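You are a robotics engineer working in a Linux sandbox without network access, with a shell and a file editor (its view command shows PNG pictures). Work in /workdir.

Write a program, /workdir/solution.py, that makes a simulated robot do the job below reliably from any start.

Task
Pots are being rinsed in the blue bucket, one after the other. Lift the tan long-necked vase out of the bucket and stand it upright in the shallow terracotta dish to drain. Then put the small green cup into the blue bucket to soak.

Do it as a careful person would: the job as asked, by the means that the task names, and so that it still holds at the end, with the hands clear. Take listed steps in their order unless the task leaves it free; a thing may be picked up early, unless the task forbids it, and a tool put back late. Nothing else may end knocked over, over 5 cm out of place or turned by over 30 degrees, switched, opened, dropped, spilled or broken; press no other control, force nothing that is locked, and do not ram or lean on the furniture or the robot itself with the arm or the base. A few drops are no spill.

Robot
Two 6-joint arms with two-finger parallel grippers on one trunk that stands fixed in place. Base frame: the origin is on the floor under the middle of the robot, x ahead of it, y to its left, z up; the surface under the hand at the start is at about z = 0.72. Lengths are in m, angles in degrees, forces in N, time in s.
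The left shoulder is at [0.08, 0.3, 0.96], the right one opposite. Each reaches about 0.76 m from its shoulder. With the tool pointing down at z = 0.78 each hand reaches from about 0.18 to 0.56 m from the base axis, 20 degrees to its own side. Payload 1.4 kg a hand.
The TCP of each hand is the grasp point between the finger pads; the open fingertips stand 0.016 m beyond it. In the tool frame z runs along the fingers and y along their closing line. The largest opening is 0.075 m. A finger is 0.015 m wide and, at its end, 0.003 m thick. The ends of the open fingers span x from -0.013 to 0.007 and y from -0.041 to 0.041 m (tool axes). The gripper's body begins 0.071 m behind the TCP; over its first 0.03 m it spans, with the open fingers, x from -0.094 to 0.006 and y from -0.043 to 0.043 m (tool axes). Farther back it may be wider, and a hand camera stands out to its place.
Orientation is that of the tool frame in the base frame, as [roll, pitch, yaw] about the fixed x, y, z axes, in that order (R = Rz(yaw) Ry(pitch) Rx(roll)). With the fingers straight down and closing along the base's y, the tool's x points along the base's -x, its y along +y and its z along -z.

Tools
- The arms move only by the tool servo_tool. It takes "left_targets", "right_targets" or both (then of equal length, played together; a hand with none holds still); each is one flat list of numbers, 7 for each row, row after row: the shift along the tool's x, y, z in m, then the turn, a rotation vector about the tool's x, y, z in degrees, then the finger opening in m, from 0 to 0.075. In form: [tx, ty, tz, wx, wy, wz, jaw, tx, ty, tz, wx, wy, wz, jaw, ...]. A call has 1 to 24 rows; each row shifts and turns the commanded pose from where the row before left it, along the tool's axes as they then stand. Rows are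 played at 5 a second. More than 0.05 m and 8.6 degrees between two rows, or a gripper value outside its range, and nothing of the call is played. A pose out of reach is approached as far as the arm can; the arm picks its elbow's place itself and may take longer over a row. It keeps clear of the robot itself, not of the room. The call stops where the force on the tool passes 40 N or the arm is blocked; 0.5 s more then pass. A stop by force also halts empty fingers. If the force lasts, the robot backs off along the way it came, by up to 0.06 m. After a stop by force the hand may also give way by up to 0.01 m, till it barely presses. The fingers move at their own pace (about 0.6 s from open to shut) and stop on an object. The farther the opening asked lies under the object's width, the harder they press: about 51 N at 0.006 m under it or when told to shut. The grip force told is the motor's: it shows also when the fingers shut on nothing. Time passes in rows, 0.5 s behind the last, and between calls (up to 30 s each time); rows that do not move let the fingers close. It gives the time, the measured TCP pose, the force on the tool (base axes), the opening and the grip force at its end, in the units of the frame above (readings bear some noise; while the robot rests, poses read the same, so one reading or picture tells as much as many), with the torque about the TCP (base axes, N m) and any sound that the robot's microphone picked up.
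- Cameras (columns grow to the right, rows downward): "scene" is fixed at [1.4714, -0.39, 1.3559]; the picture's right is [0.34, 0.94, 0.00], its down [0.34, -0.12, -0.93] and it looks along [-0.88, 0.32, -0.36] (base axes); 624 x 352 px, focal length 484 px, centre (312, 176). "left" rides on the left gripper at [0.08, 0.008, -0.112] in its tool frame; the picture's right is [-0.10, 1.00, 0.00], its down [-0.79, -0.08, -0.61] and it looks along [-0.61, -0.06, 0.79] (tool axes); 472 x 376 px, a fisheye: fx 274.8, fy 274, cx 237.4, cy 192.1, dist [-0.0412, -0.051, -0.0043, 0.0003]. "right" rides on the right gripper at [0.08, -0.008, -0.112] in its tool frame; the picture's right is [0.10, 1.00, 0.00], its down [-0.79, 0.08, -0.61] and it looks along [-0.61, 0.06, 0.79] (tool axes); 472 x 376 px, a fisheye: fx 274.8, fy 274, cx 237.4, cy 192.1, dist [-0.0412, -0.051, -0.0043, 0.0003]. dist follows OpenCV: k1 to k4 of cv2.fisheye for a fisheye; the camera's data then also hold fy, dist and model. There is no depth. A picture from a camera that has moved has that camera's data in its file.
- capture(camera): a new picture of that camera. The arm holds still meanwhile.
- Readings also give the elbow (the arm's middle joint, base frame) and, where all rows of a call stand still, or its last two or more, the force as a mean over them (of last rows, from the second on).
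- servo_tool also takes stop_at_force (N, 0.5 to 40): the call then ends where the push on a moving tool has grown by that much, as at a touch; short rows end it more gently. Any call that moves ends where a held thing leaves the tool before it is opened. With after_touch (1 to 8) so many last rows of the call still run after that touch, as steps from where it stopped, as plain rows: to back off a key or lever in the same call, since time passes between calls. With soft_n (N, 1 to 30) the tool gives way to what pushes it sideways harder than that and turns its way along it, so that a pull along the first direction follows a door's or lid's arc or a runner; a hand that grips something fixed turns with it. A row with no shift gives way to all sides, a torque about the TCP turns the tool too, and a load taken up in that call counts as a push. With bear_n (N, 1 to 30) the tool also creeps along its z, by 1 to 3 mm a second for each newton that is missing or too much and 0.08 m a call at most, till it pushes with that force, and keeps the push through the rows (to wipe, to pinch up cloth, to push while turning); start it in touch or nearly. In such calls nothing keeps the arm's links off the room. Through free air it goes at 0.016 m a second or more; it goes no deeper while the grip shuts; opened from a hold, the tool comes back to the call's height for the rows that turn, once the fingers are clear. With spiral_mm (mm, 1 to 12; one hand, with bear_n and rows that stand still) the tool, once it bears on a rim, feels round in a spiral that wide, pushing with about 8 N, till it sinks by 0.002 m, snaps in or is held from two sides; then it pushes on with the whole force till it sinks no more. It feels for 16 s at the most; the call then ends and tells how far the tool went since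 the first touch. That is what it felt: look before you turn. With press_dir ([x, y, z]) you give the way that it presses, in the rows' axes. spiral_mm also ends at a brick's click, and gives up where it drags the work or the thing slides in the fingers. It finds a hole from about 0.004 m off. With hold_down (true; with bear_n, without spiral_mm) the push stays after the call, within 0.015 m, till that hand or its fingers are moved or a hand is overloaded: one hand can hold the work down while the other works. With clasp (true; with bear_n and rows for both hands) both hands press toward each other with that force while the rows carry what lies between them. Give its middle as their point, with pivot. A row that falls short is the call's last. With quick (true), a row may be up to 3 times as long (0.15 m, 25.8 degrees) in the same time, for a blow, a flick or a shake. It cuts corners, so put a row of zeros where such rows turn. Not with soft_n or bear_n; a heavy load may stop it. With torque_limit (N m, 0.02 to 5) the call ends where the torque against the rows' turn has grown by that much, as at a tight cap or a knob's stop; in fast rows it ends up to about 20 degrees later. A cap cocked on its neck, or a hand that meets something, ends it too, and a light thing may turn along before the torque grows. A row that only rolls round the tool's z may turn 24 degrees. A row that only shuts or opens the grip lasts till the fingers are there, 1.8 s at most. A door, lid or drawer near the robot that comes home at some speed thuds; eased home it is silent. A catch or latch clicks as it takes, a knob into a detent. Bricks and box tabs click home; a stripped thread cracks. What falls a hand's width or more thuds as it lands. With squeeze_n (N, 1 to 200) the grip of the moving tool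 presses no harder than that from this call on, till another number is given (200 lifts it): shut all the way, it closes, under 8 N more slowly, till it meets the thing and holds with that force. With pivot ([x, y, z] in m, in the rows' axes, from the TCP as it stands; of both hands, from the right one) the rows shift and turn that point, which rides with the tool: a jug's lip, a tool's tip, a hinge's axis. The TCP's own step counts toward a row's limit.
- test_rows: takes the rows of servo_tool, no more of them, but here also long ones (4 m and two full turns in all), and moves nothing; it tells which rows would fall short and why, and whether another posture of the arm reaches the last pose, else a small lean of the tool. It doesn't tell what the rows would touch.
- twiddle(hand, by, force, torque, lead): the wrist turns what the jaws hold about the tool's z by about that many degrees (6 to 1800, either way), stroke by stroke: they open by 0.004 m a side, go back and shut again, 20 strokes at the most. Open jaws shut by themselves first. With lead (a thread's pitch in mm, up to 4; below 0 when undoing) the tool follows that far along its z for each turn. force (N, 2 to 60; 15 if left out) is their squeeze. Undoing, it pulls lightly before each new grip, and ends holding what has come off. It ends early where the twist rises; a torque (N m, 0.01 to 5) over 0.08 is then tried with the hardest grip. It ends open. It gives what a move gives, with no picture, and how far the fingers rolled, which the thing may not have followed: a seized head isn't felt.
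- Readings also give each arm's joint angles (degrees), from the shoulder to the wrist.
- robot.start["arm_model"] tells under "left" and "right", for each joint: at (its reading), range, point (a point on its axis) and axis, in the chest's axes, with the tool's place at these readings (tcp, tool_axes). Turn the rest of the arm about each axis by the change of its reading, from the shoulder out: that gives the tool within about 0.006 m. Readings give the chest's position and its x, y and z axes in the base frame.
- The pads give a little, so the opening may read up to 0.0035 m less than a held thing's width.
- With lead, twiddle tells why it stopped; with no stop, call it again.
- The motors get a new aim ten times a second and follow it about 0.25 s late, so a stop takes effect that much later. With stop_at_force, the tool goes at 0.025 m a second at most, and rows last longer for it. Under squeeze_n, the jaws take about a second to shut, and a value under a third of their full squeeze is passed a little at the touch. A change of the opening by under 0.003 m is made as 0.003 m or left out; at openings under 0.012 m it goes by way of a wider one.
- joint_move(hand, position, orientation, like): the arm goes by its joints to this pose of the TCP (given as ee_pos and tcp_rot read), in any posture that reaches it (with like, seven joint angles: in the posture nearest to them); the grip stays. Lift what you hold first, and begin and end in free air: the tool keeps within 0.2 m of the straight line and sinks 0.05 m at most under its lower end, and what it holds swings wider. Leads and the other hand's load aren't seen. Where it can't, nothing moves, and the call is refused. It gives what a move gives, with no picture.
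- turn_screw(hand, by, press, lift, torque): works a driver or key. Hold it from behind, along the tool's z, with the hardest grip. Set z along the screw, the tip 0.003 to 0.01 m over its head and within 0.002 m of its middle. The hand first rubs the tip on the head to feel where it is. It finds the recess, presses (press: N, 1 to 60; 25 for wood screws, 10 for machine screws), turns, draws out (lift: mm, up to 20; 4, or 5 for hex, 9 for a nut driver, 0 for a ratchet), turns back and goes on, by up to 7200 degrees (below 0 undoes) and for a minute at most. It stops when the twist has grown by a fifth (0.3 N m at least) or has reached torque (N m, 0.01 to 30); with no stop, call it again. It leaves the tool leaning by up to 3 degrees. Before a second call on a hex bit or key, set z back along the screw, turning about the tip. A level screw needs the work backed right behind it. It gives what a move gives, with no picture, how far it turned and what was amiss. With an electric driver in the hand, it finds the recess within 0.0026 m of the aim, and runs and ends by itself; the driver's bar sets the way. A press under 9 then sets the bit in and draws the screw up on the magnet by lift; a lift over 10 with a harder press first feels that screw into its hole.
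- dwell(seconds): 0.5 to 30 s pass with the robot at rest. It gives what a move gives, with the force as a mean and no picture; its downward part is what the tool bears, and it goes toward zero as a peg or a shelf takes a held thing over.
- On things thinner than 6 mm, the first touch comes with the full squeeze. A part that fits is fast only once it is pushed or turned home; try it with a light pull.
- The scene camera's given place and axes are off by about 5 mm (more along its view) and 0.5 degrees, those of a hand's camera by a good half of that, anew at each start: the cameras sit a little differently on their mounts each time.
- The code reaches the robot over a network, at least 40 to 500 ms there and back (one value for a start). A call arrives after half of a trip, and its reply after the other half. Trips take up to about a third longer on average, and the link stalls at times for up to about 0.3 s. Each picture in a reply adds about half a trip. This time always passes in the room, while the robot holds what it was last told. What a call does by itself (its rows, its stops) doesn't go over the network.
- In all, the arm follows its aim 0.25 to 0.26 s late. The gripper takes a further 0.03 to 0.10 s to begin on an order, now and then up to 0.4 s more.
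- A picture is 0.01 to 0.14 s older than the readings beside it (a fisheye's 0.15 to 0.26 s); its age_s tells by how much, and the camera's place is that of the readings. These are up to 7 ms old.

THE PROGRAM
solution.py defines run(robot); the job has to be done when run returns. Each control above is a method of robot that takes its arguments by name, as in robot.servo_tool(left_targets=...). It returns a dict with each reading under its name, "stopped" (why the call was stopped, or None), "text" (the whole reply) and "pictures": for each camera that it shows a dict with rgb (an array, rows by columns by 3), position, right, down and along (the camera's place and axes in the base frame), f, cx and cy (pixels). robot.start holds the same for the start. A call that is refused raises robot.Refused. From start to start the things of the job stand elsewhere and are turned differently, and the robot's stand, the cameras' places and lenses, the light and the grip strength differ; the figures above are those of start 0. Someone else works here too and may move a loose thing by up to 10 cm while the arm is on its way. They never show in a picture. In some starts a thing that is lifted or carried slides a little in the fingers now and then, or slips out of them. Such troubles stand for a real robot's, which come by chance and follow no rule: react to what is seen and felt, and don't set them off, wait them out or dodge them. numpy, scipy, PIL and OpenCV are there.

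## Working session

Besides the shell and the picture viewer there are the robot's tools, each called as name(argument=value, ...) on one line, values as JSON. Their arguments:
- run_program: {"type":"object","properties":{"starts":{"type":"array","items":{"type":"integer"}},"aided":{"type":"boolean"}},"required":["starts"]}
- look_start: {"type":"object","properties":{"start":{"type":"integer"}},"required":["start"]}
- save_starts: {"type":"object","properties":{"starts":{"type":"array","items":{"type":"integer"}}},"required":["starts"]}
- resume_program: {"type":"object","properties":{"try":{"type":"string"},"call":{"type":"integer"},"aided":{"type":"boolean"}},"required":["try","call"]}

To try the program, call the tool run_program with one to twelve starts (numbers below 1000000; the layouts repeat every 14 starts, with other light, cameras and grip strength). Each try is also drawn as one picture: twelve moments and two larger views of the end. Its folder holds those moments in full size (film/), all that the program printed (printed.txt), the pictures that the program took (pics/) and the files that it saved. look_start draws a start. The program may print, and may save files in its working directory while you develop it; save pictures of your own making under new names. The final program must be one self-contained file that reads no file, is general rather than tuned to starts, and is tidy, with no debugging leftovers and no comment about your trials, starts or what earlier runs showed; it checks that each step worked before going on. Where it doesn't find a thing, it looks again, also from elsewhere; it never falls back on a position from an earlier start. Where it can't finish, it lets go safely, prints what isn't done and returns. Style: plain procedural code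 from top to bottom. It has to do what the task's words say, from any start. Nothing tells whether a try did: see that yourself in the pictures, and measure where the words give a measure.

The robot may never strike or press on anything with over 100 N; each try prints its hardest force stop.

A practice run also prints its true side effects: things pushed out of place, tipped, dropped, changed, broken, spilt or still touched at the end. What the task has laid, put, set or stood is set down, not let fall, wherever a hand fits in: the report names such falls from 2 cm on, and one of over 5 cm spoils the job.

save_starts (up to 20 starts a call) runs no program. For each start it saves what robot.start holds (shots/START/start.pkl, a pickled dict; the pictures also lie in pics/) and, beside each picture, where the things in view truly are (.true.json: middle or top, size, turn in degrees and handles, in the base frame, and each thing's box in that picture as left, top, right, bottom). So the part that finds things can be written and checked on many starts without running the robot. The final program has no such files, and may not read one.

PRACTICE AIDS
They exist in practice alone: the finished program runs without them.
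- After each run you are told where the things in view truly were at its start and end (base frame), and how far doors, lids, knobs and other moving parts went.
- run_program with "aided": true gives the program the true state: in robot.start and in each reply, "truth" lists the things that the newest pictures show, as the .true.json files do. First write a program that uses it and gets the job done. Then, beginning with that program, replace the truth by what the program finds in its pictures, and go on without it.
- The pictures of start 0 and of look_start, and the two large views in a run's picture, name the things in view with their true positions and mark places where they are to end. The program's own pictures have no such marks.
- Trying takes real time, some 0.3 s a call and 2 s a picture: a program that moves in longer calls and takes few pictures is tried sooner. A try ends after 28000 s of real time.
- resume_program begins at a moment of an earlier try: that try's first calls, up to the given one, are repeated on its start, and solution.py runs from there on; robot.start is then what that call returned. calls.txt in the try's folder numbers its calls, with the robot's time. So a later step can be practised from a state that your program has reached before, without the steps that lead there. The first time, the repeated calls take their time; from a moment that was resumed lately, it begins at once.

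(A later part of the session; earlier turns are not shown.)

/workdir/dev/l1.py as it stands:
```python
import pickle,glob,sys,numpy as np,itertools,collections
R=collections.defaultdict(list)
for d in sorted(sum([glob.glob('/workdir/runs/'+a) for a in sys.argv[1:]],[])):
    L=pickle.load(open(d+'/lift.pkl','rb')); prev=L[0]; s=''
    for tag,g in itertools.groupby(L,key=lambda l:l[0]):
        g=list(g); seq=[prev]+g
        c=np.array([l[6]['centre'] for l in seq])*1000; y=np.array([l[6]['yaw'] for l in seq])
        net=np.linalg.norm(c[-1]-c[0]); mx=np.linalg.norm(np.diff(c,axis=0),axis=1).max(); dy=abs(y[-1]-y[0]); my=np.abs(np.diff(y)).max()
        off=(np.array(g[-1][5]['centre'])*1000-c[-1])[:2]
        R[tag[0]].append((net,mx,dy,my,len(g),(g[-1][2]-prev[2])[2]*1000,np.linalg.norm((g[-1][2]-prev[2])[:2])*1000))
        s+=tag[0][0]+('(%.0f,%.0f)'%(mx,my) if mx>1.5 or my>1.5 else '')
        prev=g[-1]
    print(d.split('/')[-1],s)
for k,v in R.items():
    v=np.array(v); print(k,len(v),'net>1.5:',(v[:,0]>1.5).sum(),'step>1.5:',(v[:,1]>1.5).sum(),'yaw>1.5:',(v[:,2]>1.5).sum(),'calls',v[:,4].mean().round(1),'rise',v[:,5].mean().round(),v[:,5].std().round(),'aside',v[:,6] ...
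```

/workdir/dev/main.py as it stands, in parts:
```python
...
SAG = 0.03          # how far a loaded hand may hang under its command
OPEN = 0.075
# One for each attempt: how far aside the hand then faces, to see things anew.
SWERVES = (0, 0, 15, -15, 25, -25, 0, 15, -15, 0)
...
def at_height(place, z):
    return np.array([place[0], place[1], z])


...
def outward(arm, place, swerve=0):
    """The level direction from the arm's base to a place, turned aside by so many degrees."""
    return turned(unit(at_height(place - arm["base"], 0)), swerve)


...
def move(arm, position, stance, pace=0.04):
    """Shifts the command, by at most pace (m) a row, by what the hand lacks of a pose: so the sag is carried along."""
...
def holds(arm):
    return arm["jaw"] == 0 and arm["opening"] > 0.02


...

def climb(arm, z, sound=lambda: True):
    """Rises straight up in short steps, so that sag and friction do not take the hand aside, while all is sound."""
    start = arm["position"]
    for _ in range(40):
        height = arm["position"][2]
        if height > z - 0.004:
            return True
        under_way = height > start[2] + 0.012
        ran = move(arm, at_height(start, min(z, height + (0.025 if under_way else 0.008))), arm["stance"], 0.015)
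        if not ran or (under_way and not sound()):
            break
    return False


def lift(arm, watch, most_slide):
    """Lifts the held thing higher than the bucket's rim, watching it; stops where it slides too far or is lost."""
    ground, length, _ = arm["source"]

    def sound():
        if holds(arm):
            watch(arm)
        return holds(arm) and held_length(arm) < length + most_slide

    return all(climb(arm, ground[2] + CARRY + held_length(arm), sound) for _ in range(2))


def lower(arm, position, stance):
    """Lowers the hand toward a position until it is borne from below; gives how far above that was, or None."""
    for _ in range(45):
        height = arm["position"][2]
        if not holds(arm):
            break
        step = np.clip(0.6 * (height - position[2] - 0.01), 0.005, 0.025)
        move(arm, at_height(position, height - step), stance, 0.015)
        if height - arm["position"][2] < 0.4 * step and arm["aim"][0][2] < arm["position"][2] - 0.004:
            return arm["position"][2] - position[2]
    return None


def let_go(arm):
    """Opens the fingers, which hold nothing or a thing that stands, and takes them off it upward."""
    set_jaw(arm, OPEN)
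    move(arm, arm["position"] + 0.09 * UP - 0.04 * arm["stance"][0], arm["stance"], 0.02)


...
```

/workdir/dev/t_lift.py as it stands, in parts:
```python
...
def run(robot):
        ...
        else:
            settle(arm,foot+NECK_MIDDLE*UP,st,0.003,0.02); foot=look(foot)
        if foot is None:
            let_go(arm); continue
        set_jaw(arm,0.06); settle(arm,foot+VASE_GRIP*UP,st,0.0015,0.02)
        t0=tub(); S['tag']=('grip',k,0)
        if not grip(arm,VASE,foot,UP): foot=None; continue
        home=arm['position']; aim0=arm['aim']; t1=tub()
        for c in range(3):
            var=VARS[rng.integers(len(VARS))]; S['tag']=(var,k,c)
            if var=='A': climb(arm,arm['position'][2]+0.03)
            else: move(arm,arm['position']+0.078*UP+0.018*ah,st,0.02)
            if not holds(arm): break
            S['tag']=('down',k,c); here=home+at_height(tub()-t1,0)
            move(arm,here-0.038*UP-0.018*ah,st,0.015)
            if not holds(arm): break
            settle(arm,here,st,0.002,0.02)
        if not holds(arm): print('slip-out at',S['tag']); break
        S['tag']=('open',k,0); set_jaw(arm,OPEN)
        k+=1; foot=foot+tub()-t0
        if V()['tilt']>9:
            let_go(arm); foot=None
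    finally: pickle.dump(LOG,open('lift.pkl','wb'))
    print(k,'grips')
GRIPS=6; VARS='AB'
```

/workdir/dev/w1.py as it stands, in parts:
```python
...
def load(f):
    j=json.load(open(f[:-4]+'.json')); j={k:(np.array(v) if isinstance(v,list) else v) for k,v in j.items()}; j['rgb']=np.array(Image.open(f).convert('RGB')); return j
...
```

run_program(starts=[67,46], aided=true)

```text
start 67: the program ran to its end; ended at 360 s after 243 calls; force stops 0; side effects: something was spilt; picture: runs/050_start67/film.png
truly, at the start (base frame, m): long-necked vase middle [0.45, -0.035, 0.829], turned -90.0 degrees; terracotta dish middle [0.489, 0.305, 0.74], turned 57.0 degrees; green cup middle [0.568, -0.155, 0.751], turned -172.0 degrees; small slop tub middle [0.45, -0.033, 0.795], turned -90.0 degrees; wooden rib middle [0.433, -0.452, 0.723], turned -90.0 degrees; rubber kidney rib middle [0.629, -0.285, 0.723], turned -110.0 degrees; water pail middle [0.678, 0.308, 0.907], turned -90.0 degrees; wooden modeling stick middle [0.595, -0.443, 0.724], turned -85.0 degrees; throwing sponge middle [0.63, -0.09, 0.732]; wheel speed knob middle [0.672, 0.515, 0.836], turned to 0.0 degrees (shut 0.0, open 200.0); banding wheel head middle [0.73, -0.473, 0.796], turned to -0.0 degrees (shut 0.0, open 360.0); wheel direction switch middle [0.653, 0.597, 0.828], turned to 14.0 degrees (shut 14.0, open -14.0); banding wheel middle [0.73, -0.473, 0.749], turned -90.0 degrees; wheel power switch middle [0.638, 0.656, 0.828], turned to 14.0 degrees (shut 14.0, open -14.0)
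truly, at the end (base frame, m): long-necked vase middle [0.453, -0.055, 0.83], turned -87.0 degrees; terracotta dish middle [0.489, 0.305, 0.74], turned 57.0 degrees; green cup middle [0.568, -0.155, 0.751], turned -172.0 degrees; small slop tub middle [0.453, -0.059, 0.795], turned -87.0 degrees; throwing sponge middle [0.63, -0.09, 0.732]; wooden rib middle [0.433, -0.452, 0.723], turned -90.0 degrees; rubber kidney rib middle [0.629, -0.285, 0.723], turned -110.0 degrees; wooden modeling stick middle [0.595, -0.443, 0.724], turned -85.0 degrees; small porcelain lump middle [0.75, 0.051, 0.75]; banding wheel head middle [0.73, -0.473, 0.796], turned to -0.0 degrees (shut 0.0, open 360.0); water pail middle [0.678, 0.308, 0.907], turned -90.0 degrees
truly, parts that move: wheel speed knob turns from 0 (shut) to 200 (open) degrees: 0 at the start, 0 to 0 on the way, 0 at the end; banding wheel head turns from 0 (shut) to 360 (open) degrees: -0 at the start, -0 to -0 on the way, -0 at the end; wheel direction switch turns from 14 (shut) to -14 (open) degrees: 14 at the start, 14 to 14 on the way, 14 at the end; wheel power switch turns from 14 (shut) to -14 (open) degrees: 14 at the start, 14 to 14 on the way, 14 at the end
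6 grips

start 46: the program ran to its end; ended at 309 s after 227 calls; force stops 0; side effects: none; picture: runs/050_start46/film.png
truly, at the start (base frame, m): long-necked vase middle [0.55, 0.01, 0.829], turned -90.0 degrees; terracotta dish middle [0.491, 0.226, 0.74], turned -75.0 degrees; green cup middle [0.689, -0.122, 0.751], turned 138.0 degrees; small slop tub middle [0.55, 0.012, 0.795], turned -90.0 degrees; wooden rib middle [0.533, -0.407, 0.723], turned -90.0 degrees; wooden modeling stick middle [0.695, -0.398, 0.724], turned -85.0 degrees; rubber kidney rib middle [0.729, -0.24, 0.723], turned -110.0 degrees; water pail middle [0.778, 0.358, 0.907], turned -90.0 degrees; throwing sponge middle [0.73, -0.04, 0.732]
truly, at the end (base frame, m): long-necked vase middle [0.561, 0.02, 0.829], turned -89.0 degrees; terracotta dish middle [0.491, 0.226, 0.74], turned -75.0 degrees; green cup middle [0.689, -0.122, 0.751], turned 138.0 degrees; small slop tub middle [0.557, 0.018, 0.795], turned -89.0 degrees; wooden rib middle [0.533, -0.407, 0.723], turned -90.0 degrees; throwing sponge middle [0.73, -0.04, 0.732]; small porcelain lump middle [0.85, 0.101, 0.75]; rubber kidney rib middle [0.729, -0.24, 0.723], turned -110.0 degrees; wooden modeling stick middle [0.695, -0.398, 0.724], turned -85.0 degrees; water pail middle [0.778, 0.358, 0.907], turned -90.0 degrees
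6 grips
```

```bash
cd /workdir; python3 dev/l1.py '050*'; cat > dev/l2.py <<'E'
import pickle,sys,numpy as np
L=pickle.load(open('/workdir/runs/'+sys.argv[1]+'/lift.pkl','rb'))
for i,l in enumerate(L):
    if int(sys.argv[2])<=i<int(sys.argv[3]):
        v,t=l[5],l[6]; I=lambda a:' '.join('%.0f'%(x*1000) for x in a)
        print(i,l[0][0],'h',I(l[2]),'lag',I(l[3]-l[2]),'| v-t',I(np.array(v['centre'])-t['centre']),'t%d'%v['tilt'],'| tub',I(t['centre']),'%.0f'%t['yaw'],t['tilt'] or '')
E
python3 dev/l2.py 050_start67 12 75
```

```text
12 grip h 451 -39 882 lag -1 2 -7 | v-t 0 -2 34 t2 | tub 450 -33 795 -90 
13 A h 450 -40 882 lag -1 3 1 | v-t 0 -1 34 t3 | tub 450 -33 795 -90 
14 A h 449 -37 883 lag 1 1 8 | v-t -3 1 35 t4 | tub 450 -33 795 -90 
15 A h 449 -36 886 lag 3 -2 13 | v-t -1 3 38 t4 | tub 450 -33 795 -90 
16 A h 449 -37 889 lag 5 -4 18 | v-t -2 3 40 t4 | tub 450 -33 795 -90 
17 A h 449 -36 892 lag 6 -7 23 | v-t -2 3 43 t4 | tub 450 -33 795 -90 
18 A h 449 -37 893 lag 8 -9 30 | v-t -2 3 43 t4 | tub 450 -33 795 -90 
19 A h 449 -37 897 lag 10 -10 35 | v-t -2 3 47 t4 | tub 450 -33 795 -90 
20 A h 448 -36 904 lag 12 -13 42 | v-t -3 3 54 t4 | tub 450 -33 795 -90 
21 A h 449 -37 906 lag 14 -14 48 | v-t -3 2 56 t3 | tub 450 -33 795 -90 
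22 A h 451 -40 913 lag 13 -13 47 | v-t 0 -1 62 t3 | tub 450 -33 795 -90 
23 down h 446 -38 885 lag 4 -2 5 | v-t 1 -2 37 t4 | tub 450 -33 795 -90 
24 down h 451 -40 884 lag 4 -2 2 | v-t 2 -3 35 t1 | tub 450 -33 795 -90 
25 down h 452 -39 883 lag 3 -2 0 | v-t 2 -2 35 t2 | tub 450 -33 795 -90 
26 B h 456 -42 918 lag 13 -10 43 | v-t 0 -1 69 t9 | tub 450 -33 795 -90 
27 down h 444 -33 886 lag 2 -1 2 | v-t -2 2 37 t4 | tub 450 -33 795 -90 
28 down h 451 -39 883 lag 2 -2 1 | v-t 1 -1 35 t2 | tub 450 -33 795 -90 
29 A h 450 -38 883 lag 3 -2 9 | v-t 0 0 34 t3 | tub 450 -33 795 -90 
30 A h 449 -38 885 lag 5 -3 15 | v-t -2 1 36 t3 | tub 450 -33 795 -90 
31 A h 449 -37 889 lag 6 -4 19 | v-t -2 2 40 t3 | tub 450 -33 795 -90 
32 A h 449 -36 892 lag 7 -7 24 | v-t -3 3 42 t3 | tub 450 -33 795 -90 
33 A h 448 -37 894 lag 9 -8 30 | v-t -3 3 44 t3 | tub 450 -33 795 -90 
34 A h 448 -37 897 lag 12 -9 35 | v-t -3 3 47 t3 | tub 450 -33 795 -90 
35 A h 449 -37 904 lag 13 -11 44 | v-t -3 2 54 t3 | tub 450 -33 795 -90 
36 A h 450 -37 911 lag 14 -13 47 | v-t -2 2 60 t3 | tub 450 -33 795 -90 
37 down h 448 -37 885 lag 3 -3 5 | v-t 2 -2 36 t4 | tub 450 -33 795 -90 
38 down h 451 -40 884 lag 3 -2 2 | v-t 2 -3 35 t1 | tub 450 -33 795 -90 
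39 down h 452 -40 884 lag 2 -1 0 | v-t 3 -3 35 t2 | tub 450 -33 795 -90 
40 down h 452 -40 883 lag 1 -1 -1 | v-t 2 -2 34 t2 | tub 450 -33 795 -90 
41 open h 452 -40 883 lag 1 -0 -1 | v-t 2 -2 34 t2 | tub 450 -33 795 -90 
42 approach h 449 -38 897 lag 3 -1 8 | v-t 2 -2 34 t2 | tub 450 -33 795 -90 
43 approach h 450 -38 907 lag 3 -1 8 | v-t 2 -2 34 t2 | tub 450 -33 795 -90 
44 approach h 451 -38 907 lag 3 -1 8 | v-t 2 -2 34 t2 | tub 450 -33 795 -90 
45 approach h 454 -41 897 lag 0 1 -7 | v-t 2 -2 34 t2 | tub 450 -33 795 -90 
46 approach h 452 -40 883 lag -1 2 -8 | v-t 2 -2 34 t2 | tub 450 -33 795 -90 
47 approach h 452 -39 883 lag -2 2 -8 | v-t 2 -2 34 t2 | tub 450 -33 795 -90 
48 grip h 452 -39 883 lag -2 2 -8 | v-t 2 -2 34 t2 | tub 450 -33 795 -90 
49 grip h 452 -39 883 lag -2 2 -8 | v-t 2 -2 34 t2 | tub 450 -33 795 -90 
50 B h 452 -40 915 lag 12 -9 38 | v-t 0 0 65 t8 | tub 448 -31 795 -89 
51 down h 443 -32 885 lag 1 0 -0 | v-t 0 1 35 t5 | tub 448 -31 795 -89 
52 down h 449 -36 884 lag 2 -1 -1 | v-t 2 -1 35 t2 | tub 448 -31 795 -89 
53 B h 452 -37 920 lag 13 -11 41 | v-t -1 0 69 t7 | tub 448 -30 795 -89 
54 down h 443 -31 886 lag 3 -2 1 | v-t -1 0 37 t5 | tub 448 -30 795 -89 
55 down h 450 -36 884 lag 3 -2 -0 | v-t 3 -3 35 t2 | tub 448 -30 795 -89 
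56 A h 449 -36 884 lag 4 -2 8 | v-t 2 -1 34 t2 | tub 448 -30 795 -89 
57 A h 449 -35 886 lag 5 -3 14 | v-t 1 0 36 t2 | tub 448 -30 795 -89 
58 A h 448 -36 890 lag 6 -3 18 | v-t 0 -1 40 t2 | tub 448 -30 795 -89 
59 A h 447 -34 893 lag 8 -5 23 | v-t -2 1 42 t2 | tub 448 -30 795 -89 
60 A h 447 -34 895 lag 10 -7 29 | v-t -1 1 45 t2 | tub 448 -30 795 -89 
61 A h 447 -33 898 lag 12 -10 35 | v-t -2 2 47 t2 | tub 448 -30 795 -89 
62 A h 446 -33 905 lag 15 -12 43 | v-t -2 3 54 t3 | tub 448 -30 795 -89 
63 A h 449 -35 911 lag 14 -13 46 | v-t 1 1 60 t2 | tub 448 -30 795 -89 
64 down h 446 -32 885 lag 4 -4 6 | v-t 1 -1 35 t5 | tub 448 -31 795 -89 
65 down h 450 -38 886 lag 5 -3 3 | v-t 4 -3 36 t2 | tub 448 -31 795 -89 
66 down h 452 -38 885 lag 3 -1 0 | v-t 5 -2 35 t2 | tub 448 -31 795 -89 
67 down h 452 -38 885 lag 1 -0 -2 | v-t 5 -2 35 t2 | tub 448 -31 795 -89 
68 down h 451 -37 884 lag 0 1 -3 | v-t 4 -1 34 t2 | tub 448 -31 795 -89 
69 open h 451 -37 884 lag -0 1 -3 | v-t 4 -1 34 t2 | tub 448 -31 795 -89 
70 approach h 447 -34 894 lag 3 -2 10 | v-t 4 -1 34 t2 | tub 448 -31 795 -89 
71 approach h 450 -37 908 lag 2 -2 9 | v-t 4 -1 34 t2 | tub 448 -31 795 -89 
72 approach h 450 -37 908 lag 2 -2 9 | v-t 4 -1 34 t2 | tub 448 -31 795 -89 
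73 approach h 453 -39 898 lag -1 1 -7 | v-t 4 -1 34 t2 | tub 448 -31 795 -89 
74 approach h 450 -36 883 lag -1 1 -7 | v-t 4 -1 34 t2 | tub 448 -31 795 -89 Traceback (most recent call last):
  File "/workdir/dev/l1.py", line 10, in <module>
    R[tag[0]].append((net,mx,dy,my,len(g),(g[-1][2]-prev[2])[2]*1000,np.linalg.norm((g[-1][2]-prev[2])[:2])*1000))
      ~~~^^^
TypeError: 'NoneType' object is not subscriptable
```

```bash
cd /workdir && sed -i "s/key=lambda l:l\[0\])/key=lambda l:l[0] or ('x',))/" dev/l1.py && python3 dev/l1.py '050*'; python3 - <<'E'
import pickle,numpy as np,subprocess
for r in ('050_start67','050_start46'):
    L=pickle.load(open('/workdir/runs/'+r+'/lift.pkl','rb'))
    c=np.array([l[6]['centre'] for l in L])*1000
    for i in np.flatnonzero(np.linalg.norm(np.diff(c,axis=0),axis=1)>3.5)[:5]:
        print(r); print(subprocess.run(['python3','dev/l2.py',r,str(i-2),str(i+3)],capture_output=True,text=True).stdout)
E
```

```text
050_start46 xagAdBdAdoagBdBdBdoagAdBd(13,1)A(3,0)doagBdAdBdoagBdBdBdoagAdBdAdo
050_start67 xagAdBdAdoagB(3,1)dBdAdoagAdBdBdoagAdAdBdoagBdBdAd(9,1)o(38,6)agA(8,4)dBdA(3,0)do
x 2 net>1.5: 0 step>1.5: 0 yaw>1.5: 0 calls 2.0 rise 2.0 3.0 aside 54.9
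approach 12 net>1.5: 0 step>1.5: 0 yaw>1.5: 0 calls 8.4 rise -20.0 43.0 aside 60.5
grip 12 net>1.5: 0 step>1.5: 0 yaw>1.5: 0 calls 2.0 rise -1.0 1.0 aside 0.6
A 16 net>1.5: 4 step>1.5: 3 yaw>1.5: 1 calls 8.9 rise 28.0 1.0 aside 1.7
down 36 net>1.5: 2 step>1.5: 2 yaw>1.5: 0 calls 3.8 rise -30.0 4.0 aside 4.1
B 20 net>1.5: 1 step>1.5: 1 yaw>1.5: 0 calls 1.0 rise 32.0 4.0 aside 3.9
open 12 net>1.5: 1 step>1.5: 1 yaw>1.5: 1 calls 1.0 rise 1.0 1.0 aside 0.9
050_start67
158 down h 445 -32 884 lag 6 -5 10 | v-t 0 -1 35 t5 | tub 450 -30 795 -88 
159 down h 454 -37 887 lag 3 -3 5 | v-t 5 -2 38 t2 | tub 451 -31 795 -89 
160 down h 455 -37 888 lag -1 0 -1 | v-t 4 -2 39 t2 | tub 452 -32 795 -89 
161 down h 452 -36 884 lag -2 2 -2 | v-t -5 5 35 t2 | tub 459 -38 795 -88 
162 down h 450 -34 883 lag -2 2 -3 | v-t -3 3 34 t3 | tub 454 -33 795 -88 

050_start67
159 down h 454 -37 887 lag 3 -3 5 | v-t 5 -2 38 t2 | tub 451 -31 795 -89 
160 down h 455 -37 888 lag -1 0 -1 | v-t 4 -2 39 t2 | tub 452 -32 795 -89 
161 down h 452 -36 884 lag -2 2 -2 | v-t -5 5 35 t2 | tub 459 -38 795 -88 
162 down h 450 -34 883 lag -2 2 -3 | v-t -3 3 34 t3 | tub 454 -33 795 -88 
163 open h 449 -38 884 lag -1 6 -5 | v-t 1 -7 42 t6 | tub 464 -70 796 -82 1

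050_start67
160 down h 455 -37 888 lag -1 0 -1 | v-t 4 -2 39 t2 | tub 452 -32 795 -89 
161 down h 452 -36 884 lag -2 2 -2 | v-t -5 5 35 t2 | tub 459 -38 795 -88 
162 down h 450 -34 883 lag -2 2 -3 | v-t -3 3 34 t3 | tub 454 -33 795 -88 
163 open h 449 -38 884 lag -1 6 -5 | v-t 1 -7 42 t6 | tub 464 -70 796 -82 1
164 approach h 464 -67 907 lag 0 -2 -4 | v-t 15 -7 38 t22 | tub 464 -71 795 -81 

050_start67
193 grip h 476 -78 882 lag -1 1 -6 | v-t 5 0 37 t9 | tub 464 -71 795 -81 
194 A h 475 -79 882 lag -1 1 2 | v-t 5 1 37 t9 | tub 464 -71 795 -81 
195 A h 475 -78 884 lag -0 2 9 | v-t 5 1 37 t9 | tub 464 -71 795 -81 
196 A h 472 -74 883 lag 3 -2 17 | v-t 5 1 37 t9 | tub 460 -67 795 -82 
197 A h 472 -73 885 lag 7 -7 23 | v-t 9 -3 38 t10 | tub 455 -61 795 -86 

050_start67
194 A h 475 -79 882 lag -1 1 2 | v-t 5 1 37 t9 | tub 464 -71 795 -81 
195 A h 475 -78 884 lag -0 2 9 | v-t 5 1 37 t9 | tub 464 -71 795 -81 
196 A h 472 -74 883 lag 3 -2 17 | v-t 5 1 37 t9 | tub 460 -67 795 -82 
197 A h 472 -73 885 lag 7 -7 23 | v-t 9 -3 38 t10 | tub 455 -61 795 -86 
198 A h 473 -75 888 lag 9 -9 29 | v-t 10 -5 41 t9 | tub 455 -61 795 -86 

050_start46
89 down h 539 8 892 lag 7 -3 7 | v-t 3 -4 36 t3 | tub 550 12 795 -90 
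90 B h 546 5 923 lag 15 -9 53 | v-t 2 -4 65 t6 | tub 550 12 795 -90 
91 down h 532 12 893 lag 3 -1 14 | v-t -1 -2 36 t6 | tub 550 12 795 -90 
92 down h 540 12 896 lag 3 -5 8 | v-t -7 -3 40 t3 | tub 562 17 795 -90 
93 down h 541 11 892 lag 2 -8 6 | v-t -7 -3 35 t4 | tub 563 18 795 -89 
```

```bash
cd /workdir && python3 - <<'E'
s=open('dev/t_lift.py').read()
a=s.index("        for c in range(3):"); b=s.index("        if not holds(arm): print")
s=s[:a]+'''        var=VARS[k%len(VARS)]; S['tag']=(var,k,tuple(ah)); lead={'A':0,'C':0.003,'D':0.0045}[var]
        while holds(arm) and arm['position'][2]<home[2]+0.02:
            h=arm['position'][2]; uw=h>home[2]+0.012
            move(arm,at_height(home+lead*ah,h+(0.025 if uw else 0.008)),st,0.015)
        S['tag']=('down',k,tuple(ah))
        while holds(arm) and arm['aim'][0][2]>arm['position'][2]-0.002:
            move(arm,at_height(home-0.004*ah,arm['position'][2]-0.014),st,0.015)
'''+s[b:]
s=s.replace("GRIPS=6; VARS='AB'","GRIPS=9; VARS='ACD'")
open('dev/t_lift2.py','w').write(s)
E
cat dev/main.py dev/t_lift2.py > solution.py
cat > dev/l3.py <<'E'
import pickle,glob,sys,numpy as np,itertools,collections
R=collections.defaultdict(lambda:collections.defaultdict(list))
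for d in sorted(sum([glob.glob('/workdir/runs/'+a) for a in sys.argv[1:]],[])):
    L=pickle.load(open(d+'/lift.pkl','rb')); prev=L[0]
    for tag,g in itertools.groupby(L,key=lambda l:l[0] or ('x',)):
        g=list(g)
        if tag[0].isupper() and prev[5]['tilt']<5:
            ah=np.array(tag[2]); B=np.array([ah,np.cross([0,0,1],ah),[0,0,1]])
            for i,l in enumerate(g):
                dv=B@(np.array(l[5]['centre'])-prev[5]['centre'])*1000; dh=B@(l[2]-prev[2])*1000
                R[tag[0]][i].append([*dv,*dh[:2],l[5]['tilt']])
        prev=g[-1]
np.set_printoptions(precision=1,suppress=True)
for k in sorted(R):
    for i,v in R[k].items():
        if len(v)>2: print(k,i,len(v),np.mean(v,0),'sd',np.std(v,0)[:2])
E
```

```text
(no output)
```

run_program(starts=[67,46,63], aided=true)

```text
start 67: the program ran to its end; ended at 455 s after 310 calls; force stops 1, the hardest at 40 N; side effects: spilled 21 ml or g; something was spilt; picture: runs/051_start67/film.png
truly, at the start (base frame, m): long-necked vase middle [0.45, -0.035, 0.829], turned -90.0 degrees; terracotta dish middle [0.489, 0.305, 0.74], turned 57.0 degrees; green cup middle [0.568, -0.155, 0.751], turned -172.0 degrees; small slop tub middle [0.45, -0.033, 0.795], turned -90.0 degrees; wooden rib middle [0.433, -0.452, 0.723], turned -90.0 degrees; rubber kidney rib middle [0.629, -0.285, 0.723], turned -110.0 degrees; water pail middle [0.678, 0.308, 0.907], turned -90.0 degrees; wooden modeling stick middle [0.595, -0.443, 0.724], turned -85.0 degrees; throwing sponge middle [0.63, -0.09, 0.732]; wheel speed knob middle [0.672, 0.515, 0.836], turned to 0.0 degrees (shut 0.0, open 200.0); banding wheel head middle [0.73, -0.473, 0.796], turned to -0.0 degrees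 (shut 0.0, open 360.0); wheel direction switch middle [0.653, 0.597, 0.828], turned to 14.0 degrees (shut 14.0, open -14.0); banding wheel middle [0.73, -0.473, 0.749], turned -90.0 degrees; wheel power switch middle [0.638, 0.656, 0.828], turned to 14.0 degrees (shut 14.0, open -14.0)
truly, at the end (base frame, m): long-necked vase middle [0.455, -0.028, 0.829], turned -96.0 degrees; terracotta dish middle [0.489, 0.305, 0.74], turned 57.0 degrees; green cup middle [0.568, -0.155, 0.751], turned -172.0 degrees; small slop tub middle [0.452, -0.025, 0.795], turned -120.0 degrees; wooden rib middle [0.433, -0.452, 0.723], turned -90.0 degrees; throwing sponge middle [0.63, -0.09, 0.732]; rubber kidney rib middle [0.629, -0.285, 0.723], turned -110.0 degrees; wooden modeling stick middle [0.595, -0.443, 0.724], turned -85.0 degrees; small porcelain lump middle [0.75, 0.051, 0.75]; banding wheel head middle [0.73, -0.473, 0.796], turned to -0.0 degrees (shut 0.0, open 360.0); water pail middle [0.678, 0.308, 0.907], turned -90.0 degrees
truly, parts that move: wheel speed knob turns from 0 (shut) to 200 (open) degrees: 0 at the start, 0 to 0 on the way, 0 at the end; banding wheel head turns from 0 (shut) to 360 (open) degrees: -0 at the start, -0 to -0 on the way, -0 at the end; wheel direction switch turns from 14 (shut) to -14 (open) degrees: 14 at the start, 14 to 14 on the way, 14 at the end; wheel power switch turns from 14 (shut) to -14 (open) degrees: 14 at the start, 14 to 14 on the way, 14 at the end
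9 grips

start 46: the program ran to its end; ended at 336 s after 257 calls; force stops 1, the hardest at 40 N; side effects: spilled 12 ml or g; something was spilt; picture: runs/051_start46/film.png
truly, at the start (base frame, m): long-necked vase middle [0.55, 0.01, 0.829], turned -90.0 degrees; terracotta dish middle [0.491, 0.226, 0.74], turned -75.0 degrees; green cup middle [0.689, -0.122, 0.751], turned 138.0 degrees; small slop tub middle [0.55, 0.012, 0.795], turned -90.0 degrees; wooden rib middle [0.533, -0.407, 0.723], turned -90.0 degrees; wooden modeling stick middle [0.695, -0.398, 0.724], turned -85.0 degrees; rubber kidney rib middle [0.729, -0.24, 0.723], turned -110.0 degrees; water pail middle [0.778, 0.358, 0.907], turned -90.0 degrees; throwing sponge middle [0.73, -0.04, 0.732]
truly, at the end (base frame, m): long-necked vase middle [0.529, 0.037, 0.828], turned -118.0 degrees; terracotta dish middle [0.491, 0.226, 0.74], turned -75.0 degrees; green cup middle [0.689, -0.122, 0.751], turned 137.0 degrees; small slop tub middle [0.524, 0.037, 0.795], turned -89.0 degrees; wooden rib middle [0.533, -0.407, 0.723], turned -90.0 degrees; throwing sponge middle [0.73, -0.04, 0.732]; wooden modeling stick middle [0.695, -0.398, 0.724], turned -85.0 degrees; small porcelain lump middle [0.85, 0.101, 0.75]; rubber kidney rib middle [0.729, -0.24, 0.723], turned -110.0 degrees; water pail middle [0.778, 0.358, 0.907], turned -90.0 degrees
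9 grips

start 63: the program ran to its end; ended at 353 s after 262 calls; force stops 1, the hardest at 40 N; side effects: spilled 16 ml or g; slop tub was pushed out of place; something was spilt; picture: runs/051_start63/film.png
truly, at the start (base frame, m): long-necked vase middle [0.384, 0.018, 0.829], turned -90.0 degrees; terracotta dish middle [0.414, 0.227, 0.74], turned -80.0 degrees; green cup middle [0.563, -0.106, 0.751], turned 11.0 degrees; small slop tub middle [0.384, 0.02, 0.795], turned -90.0 degrees; wooden rib middle [0.367, -0.399, 0.723], turned -90.0 degrees; wooden modeling stick middle [0.529, -0.39, 0.724], turned -85.0 degrees; rubber kidney rib middle [0.563, -0.232, 0.723], turned -110.0 degrees; water pail middle [0.678, 0.408, 0.907], turned -90.0 degrees; banding wheel head middle [0.664, -0.42, 0.796], turned to -0.0 degrees (shut 0.0, open 360.0); banding wheel middle [0.664, -0.42, 0.749], turned -90.0 degrees; throwing sponge middle [0.63, 0.01, 0.732]; small porcelain lump middle [0.75, 0.151, 0.75]; wheel speed knob middle [0.672, 0.615, 0.836], turned to 0.0 degrees (shut 0.0, open 200.0); mister trigger middle [0.765, -0.517, 0.865], turned to -0.0 degrees (shut 0.0, open 20.0)
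truly, at the end (base frame, m): long-necked vase middle [0.427, -0.016, 0.829], turned -139.0 degrees; terracotta dish middle [0.414, 0.227, 0.74], turned -80.0 degrees; green cup middle [0.563, -0.106, 0.751], turned 11.0 degrees; small slop tub middle [0.426, -0.013, 0.795], turned -95.0 degrees; wooden rib middle [0.367, -0.399, 0.723], turned -90.0 degrees; wooden modeling stick middle [0.529, -0.39, 0.724], turned -85.0 degrees; rubber kidney rib middle [0.563, -0.232, 0.723], turned -110.0 degrees; throwing sponge middle [0.63, 0.01, 0.732]; banding wheel head middle [0.664, -0.42, 0.796], turned to -0.0 degrees (shut 0.0, open 360.0); banding wheel middle [0.664, -0.42, 0.749], turned -90.0 degrees; small porcelain lump middle [0.75, 0.151, 0.75]; mister trigger middle [0.765, -0.517, 0.865], turned to -0.0 degrees (shut 0.0, open 20.0)
truly, parts that move: banding wheel head turns from 0 (shut) to 360 (open) degrees: -0 at the start, -0 to -0 on the way, -0 at the end; wheel speed knob turns from 0 (shut) to 200 (open) degrees: 0 at the start, 0 to 0 on the way, 0 at the end; mister trigger turns from 0 (shut) to 20 (open) degrees: -0 at the start, -0 to -0 on the way, -0 at the end
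9 grips
```

```bash
cd /workdir; python3 dev/l1.py '051*'; python3 dev/l3.py '051*'; cat > dev/l4.py <<'E'
import pickle,numpy as np,subprocess,sys,glob
for d in sorted(glob.glob('/workdir/runs/'+sys.argv[1])):
    r=d.split('/')[-1]
    L=pickle.load(open(d+'/lift.pkl','rb'))
    c=np.array([l[6]['centre'] for l in L])*1000; last=-99
    for i in np.flatnonzero(np.linalg.norm(np.diff(c,axis=0),axis=1)>3.5):
        if i-last>15: print(r); print(subprocess.run(['python3','dev/l2.py',r,str(i-2),str(i+3)],capture_output=True,text=True).stdout,end='')
        last=i
E
python3 dev/l4.py '051*'
```

```text
051_start46 xagAdoagCd(6,0)o(29,3)agDdoagAdoagCd(2,0)o(28,3)agD(7,2)doagAdoagCdoag(6,1)D(6,1)do
051_start63 xagAd(4,1)o(3,1)agCdoagDd(6,1)o(16,1)a(25,3)g(9,3)A(10,2)d(6,1)oagC(7,1)d(2,1)oagDd(3,0)o(28,6)agA(4,0)d(3,0)oagCdoagDd(5,1)o
051_start67 xagAdoagCd(10,2)o(8,7)a(5,2)gDdoagAdoa(18,11)g(17,8)a(7,0)gC(2,1)doagDdoagAdoa(19,3)gC(2,1)d(4,1)oagD(4,0)do
x 3 net>1.5: 0 step>1.5: 0 yaw>1.5: 0 calls 2.0 rise 4.0 2.0 aside 75.1
approach 28 net>1.5: 5 step>1.5: 5 yaw>1.5: 3 calls 10.6 rise -30.0 46.0 aside 44.1
grip 28 net>1.5: 3 step>1.5: 3 yaw>1.5: 2 calls 2.1 rise 3.0 16.0 aside 2.1
A 9 net>1.5: 2 step>1.5: 2 yaw>1.5: 1 calls 7.6 rise 29.0 4.0 aside 3.8
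down 27 net>1.5: 15 step>1.5: 11 yaw>1.5: 2 calls 5.6 rise -28.0 5.0 aside 4.8
open 27 net>1.5: 6 step>1.5: 6 yaw>1.5: 4 calls 1.2 rise 14.0 30.0 aside 8.1
C 9 net>1.5: 3 step>1.5: 3 yaw>1.5: 0 calls 7.6 rise 29.0 6.0 aside 2.5
D 9 net>1.5: 3 step>1.5: 3 yaw>1.5: 0 calls 6.9 rise 28.0 4.0 aside 2.1
A 0 8 [-0.5 -0.1  0.1 -0.2 -0.2  1.8] sd [0.8 0.3]
A 1 8 [-4.5 -0.3  1.  -3.2  0.   2.5] sd [1.3 0.6]
A 2 8 [-4.8 -0.1  3.  -3.2 -0.2  2.6] sd [1.  0.8]
A 3 8 [-4.4 -0.   5.6 -2.9 -0.2  2.5] sd [0.8 0.6]
A 4 8 [-4.6 -0.1  7.5 -3.   0.4  2.6] sd [0.6 0.7]
A 5 8 [-5.4 -0.3 13.  -3.3  0.1  2.6] sd [1.3 0.8]
A 6 6 [-5.3  0.1 15.8 -3.1  0.   2.7] sd [2.2 0.8]
A 7 4 [-6.8 -0.2 26.3 -3.7 -0.   2.8] sd [0.9 0.5]
C 0 8 [-0.4  0.2  0.   0.3  0.1  1.5] sd [0.4 0.5]
C 1 8 [-0.6 -0.1  1.5  0.8 -0.2  1.9] sd [0.9 0.6]
C 2 8 [-0.7  0.1  3.1  0.7  0.2  1.9] sd [0.6 0.8]
C 3 8 [-1.3 -0.3  5.6  0.3  0.1  2. ] sd [1.3 1.2]
C 4 8 [-1.9 -0.3  7.9 -0.1 -0.1  1.8] sd [0.4 1. ]
C 5 8 [-2.3 -0.4 11.9 -0.2 -0.3  2. ] sd [1.  1.1]
C 6 7 [-3.3 -0.4 17.1 -1.  -0.   2.3] sd [2.7 1.5]
C 7 4 [-4.8 -0.2 25.  -1.5 -0.1  2.5] sd [2.6 1.7]
D 0 8 [0.3 0.6 1.3 1.2 0.  1.4] sd [0.9 0.9]
D 1 8 [ 0.3  0.7  1.8  1.6 -0.   1.9] sd [1.  0.9]
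D 2 8 [0.5 0.3 2.9 1.9 0.3 1.6] sd [1.  1.1]
D 3 8 [0.6 0.5 4.9 2.  0.2 1.6] sd [1.  0.9]
D 4 8 [0.6 0.5 8.1 2.2 0.1 2. ] sd [0.7 1. ]
D 5 8 [-2.6  0.5 13.5  0.  -0.   2.6] sd [2.5 1. ]
D 6 5 [-1.3  0.9 20.4  1.3  0.4  3.2] sd [4.4 1. ]
051_start46
45 down h 538 6 900 lag 12 -7 23 | v-t -1 -5 42 t2 | tub 550 12 795 -90 
46 down h 540 5 894 lag 9 -6 15 | v-t 2 -6 37 t2 | tub 550 12 795 -90 
47 down h 541 4 890 lag 6 -5 4 | v-t 2 -5 34 t2 | tub 551 11 795 -90 
48 down h 544 1 891 lag -2 -0 -11 | v-t 2 -5 36 t2 | tub 556 8 795 -90 
49 open h 546 1 892 lag -3 -0 -12 | v-t 20 -14 36 t29 | tub 533 26 795 -93 
051_start46
142 down h 528 26 895 lag 8 -3 12 | v-t 5 -1 39 t1 | tub 534 26 795 -93 
143 down h 529 26 890 lag 5 -1 3 | v-t 6 0 35 t1 | tub 534 25 795 -93 
144 down h 531 24 888 lag -1 3 -9 | v-t 6 0 33 t1 | tub 536 24 795 -93 
145 open h 531 24 884 lag -0 2 -6 | v-t 5 0 33 t1 | tub 514 42 795 -90 
146 approach h 512 40 909 lag -2 4 0 | v-t 5 1 33 t0 | tub 514 42 795 -90 
051_start46
216 approach h 510 46 912 lag 2 1 8 | v-t 5 -1 33 t0 | tub 517 44 795 -91 
217 approach h 516 43 906 lag -2 3 -9 | v-t 5 -1 33 t0 | tub 517 44 795 -91 
218 approach h 513 45 888 lag -3 3 -9 | v-t 5 -1 33 t0 | tub 517 44 795 -91 
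219 grip h 512 42 885 lag -1 5 -6 | v-t 3 3 35 t2 | tub 517 39 795 -90 
220 grip h 509 41 883 lag 1 7 -4 | v-t -1 7 33 t1 | tub 519 33 795 -90 
051_start63
20 down h 381 14 898 lag 9 -8 20 | v-t -1 -3 47 t2 | tub 384 20 795 -90 
21 down h 382 13 892 lag 6 -6 11 | v-t 1 -4 42 t1 | tub 384 20 795 -90 
22 down h 382 13 886 lag 4 -3 3 | v-t 1 -4 36 t1 | tub 384 20 795 -90 
23 down h 384 11 884 lag -2 3 -8 | v-t 1 -3 34 t1 | tub 387 17 795 -89 
24 open h 385 11 884 lag -2 3 -8 | v-t 1 2 33 t0 | tub 387 14 795 -90 
051_start63
60 down h 392 10 898 lag 10 -9 20 | v-t 4 -1 48 t2 | tub 388 14 795 -90 
61 down h 391 10 891 lag 8 -7 13 | v-t 5 -1 41 t2 | tub 388 14 795 -90 
62 down h 392 9 884 lag 6 -4 6 | v-t 6 -2 35 t1 | tub 388 14 795 -90 
63 down h 393 6 882 lag 2 3 -7 | v-t 4 -1 34 t1 | tub 390 8 795 -89 
64 open h 393 7 883 lag 1 2 -7 | v-t 2 7 37 t5 | tub 405 2 795 -88 
051_start63
120 C h 381 13 884 lag -0 1 3 | v-t -5 3 34 t0 | tub 389 12 795 -87 
121 C h 381 12 888 lag 2 -1 8 | v-t -5 2 37 t1 | tub 389 13 795 -87 
122 C h 380 13 890 lag 4 -2 13 | v-t -5 3 40 t1 | tub 388 13 795 -87 
123 C h 378 15 891 lag 8 -6 20 | v-t -2 0 40 t2 | tub 383 18 795 -86 
124 C h 379 14 894 lag 11 -8 25 | v-t -1 -2 43 t1 | tub 383 18 795 -86 
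051_start63
147 down h 382 13 889 lag 9 -6 16 | v-t 2 -3 38 t3 | tub 386 15 795 -86 
148 down h 384 12 884 lag 5 -3 6 | v-t 2 -3 35 t3 | tub 388 13 795 -86 
149 down h 386 10 882 lag -1 2 -6 | v-t 3 -3 34 t2 | tub 389 12 795 -86 
150 open h 386 9 883 lag -1 3 -7 | v-t 0 9 38 t12 | tub 407 -9 795 -92 
151 open h 354 38 960 lag 1 1 6 | v-t 6 16 38 t21 | tub 418 -8 795 -94 
051_start63
182 A h 413 -4 891 lag 4 -1 12 | v-t -1 5 36 t1 | tub 418 -8 795 -94 
183 A h 413 -4 894 lag 7 -3 17 | v-t -1 4 39 t1 | tub 418 -7 795 -94 
184 A h 414 -4 896 lag 9 -5 23 | v-t -1 4 41 t1 | tub 418 -7 795 -94 
185 A h 412 -2 908 lag 12 -8 36 | v-t -2 4 53 t2 | tub 415 -4 795 -94 
186 down h 412 -2 906 lag 12 -9 25 | v-t 0 2 51 t1 | tub 415 -4 795 -94 
051_start63
229 down h 418 -12 900 lag 12 -8 24 | v-t 0 -3 48 t1 | tub 422 -9 795 -94 
230 down h 419 -12 893 lag 10 -7 17 | v-t 1 -3 41 t1 | tub 422 -9 795 -94 
231 down h 420 -14 887 lag 7 -5 8 | v-t 2 -3 36 t1 | tub 422 -10 795 -94 
232 down h 422 -16 884 lag 2 0 -3 | v-t 1 -3 34 t2 | tub 426 -13 795 -95 
233 open h 422 -16 885 lag 2 0 -4 | v-t 1 -3 34 t2 | tub 426 -13 795 -95 
051_start67
41 down h 449 -40 898 lag 11 -10 24 | v-t 2 -4 48 t2 | tub 450 -33 795 -90 
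42 down h 450 -41 890 lag 9 -8 17 | v-t 3 -4 41 t2 | tub 450 -33 795 -90 
43 down h 451 -42 885 lag 6 -6 9 | v-t 3 -4 36 t2 | tub 451 -34 795 -89 
44 down h 455 -45 886 lag -1 -0 -7 | v-t 1 -3 39 t4 | tub 459 -40 795 -87 
45 open h 455 -44 885 lag -1 -0 -6 | v-t 9 -7 38 t15 | tub 467 -38 795 -89 
051_start67
110 approach h 473 -38 909 lag 1 -0 8 | v-t 5 -4 33 t0 | tub 469 -32 795 -99 
111 approach h 472 -39 909 lag 0 1 6 | v-t 5 -4 33 t0 | tub 469 -32 795 -99 
112 approach h 472 -38 909 lag 0 0 6 | v-t 5 -4 34 t1 | tub 469 -31 795 -98 
113 approach h 473 -43 896 lag -1 6 -10 | v-t 22 -6 37 t26 | tub 451 -28 795 -109 
114 approach h 470 -36 878 lag 2 5 -7 | v-t 22 -6 37 t26 | tub 451 -28 795 -109 
051_start67
208 approach h 463 -32 890 lag 1 -1 9 | v-t 5 -4 33 t0 | tub 463 -31 795 -115 
209 approach h 465 -35 907 lag 2 -1 9 | v-t 5 -4 33 t0 | tub 463 -31 795 -115 
210 approach h 465 -34 907 lag 1 -1 8 | v-t 5 -4 33 t0 | tub 463 -31 795 -115 
211 approach h 464 -39 889 lag 3 1 0 | v-t 19 -8 37 t25 | tub 447 -21 795 -118 
212 grip h 465 -39 890 lag -1 0 -1 | v-t 17 -15 37 t26 | tub 447 -21 795 -118 
051_start67
225 down h 462 -38 916 lag 10 -9 22 | v-t 14 -12 60 t19 | tub 451 -25 795 -119 
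226 down h 461 -37 902 lag 11 -9 21 | v-t 13 -11 46 t20 | tub 451 -25 795 -119 
227 down h 463 -38 894 lag 9 -7 16 | v-t 15 -12 38 t21 | tub 451 -26 795 -119 
228 down h 467 -41 892 lag 4 -2 3 | v-t 15 -13 38 t21 | tub 455 -28 795 -120 
229 down h 466 -41 892 lag -0 3 -11 | v-t 15 -13 38 t21 | tub 455 -28 795 -120 
051_start67
264 D h 452 -29 885 lag 4 -2 14 | v-t -2 2 37 t1 | tub 454 -28 795 -120 
265 D h 451 -28 888 lag 6 -4 19 | v-t -3 3 40 t1 | tub 454 -28 795 -120 
266 D h 451 -28 892 lag 8 -6 24 | v-t -3 3 43 t1 | tub 454 -28 795 -120 
267 D h 449 -26 904 lag 12 -10 37 | v-t -4 3 55 t2 | tub 452 -25 795 -120 
268 down h 446 -25 899 lag 11 -8 28 | v-t -4 3 50 t0 | tub 452 -25 795 -120 
```

```bash
cd /workdir && cp dev/main.py dev/main_v6.py && python3 - <<'E'
s=open('dev/main.py').read()
a=s.index("def climb("); b=s.index("def lift(")
s=s[:a]+'''def step_over(arm, place, rise, behind, stance):
    """Steps up or down over a place; gives how far the hand fell behind, or None if it was stopped.

    A hand that fell behind in its last step is taking up or shedding a load, and gives way toward or from its
    shoulder. It is led against that, for the vase has only millimetres of room in the bucket.
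    """
    goal = at_height(place + GIVE * np.clip(behind, -0.007, 0.007) * outward(arm, place), arm["position"][2] + rise)
    return goal[2] - arm["position"][2] if move(arm, goal, stance, 0.015) else None


def climb(arm, z, sound=lambda: True):
    """Rises straight up, in short steps till the load is taken, while all is sound; tells whether it got there."""
    start = arm["position"]
    rise = behind = 0.007
    for _ in range(40):
        if arm["position"][2] > z - 0.004:
            return True
        rise = min(np.clip(2.5 * (rise - behind), 0.007, 0.025), z - arm["position"][2])
        behind = step_over(arm, start, rise, behind, arm["stance"])
        if behind is None or (arm["position"][2] > start[2] + 0.02 and not sound()):
            break
    return False


'''+s[b:]
a=s.index("def lower("); b=s.index("def let_go(")
s=s[:a]+'''def lower(arm, position, stance):
    """Lowers the hand toward a position until it is borne from below; gives how far above that was, or None."""
    behind = 0
    for _ in range(45):
        if not holds(arm):
            break
        sink = np.clip(0.6 * (arm["position"][2] - position[2] - 0.01), 0.005, 0.025)
        behind = step_over(arm, position, -sink, behind, stance) or 0
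        if -behind > 0.6 * sink and arm["aim"][0][2] < arm["position"][2] - 0.004:
            return arm["position"][2] - position[2]
    return None


'''+s[b:]
s=s.replace('''OPEN = 0.075
''','''GIVE = 0.75         # how far the hand gives way along its reach, for each unit that it sags
OPEN = 0.075
''',1)
open('dev/main.py','w').write(s)
s=open('dev/t_lift2.py').read()
a=s.index("        var=VARS"); b=s.index("        if not holds(arm): print")
s=s[:a]+'''        S['tag']=('E',k,tuple(ah)); climb(arm,home[2]+0.05)
        S['tag']=('Down',k,tuple(ah)); lower(arm,home,st)
'''+s[b:]
open('dev/t_lift3.py','w').write(s)
E
cat dev/main.py dev/t_lift3.py > solution.py
```

```text
(no output)
```

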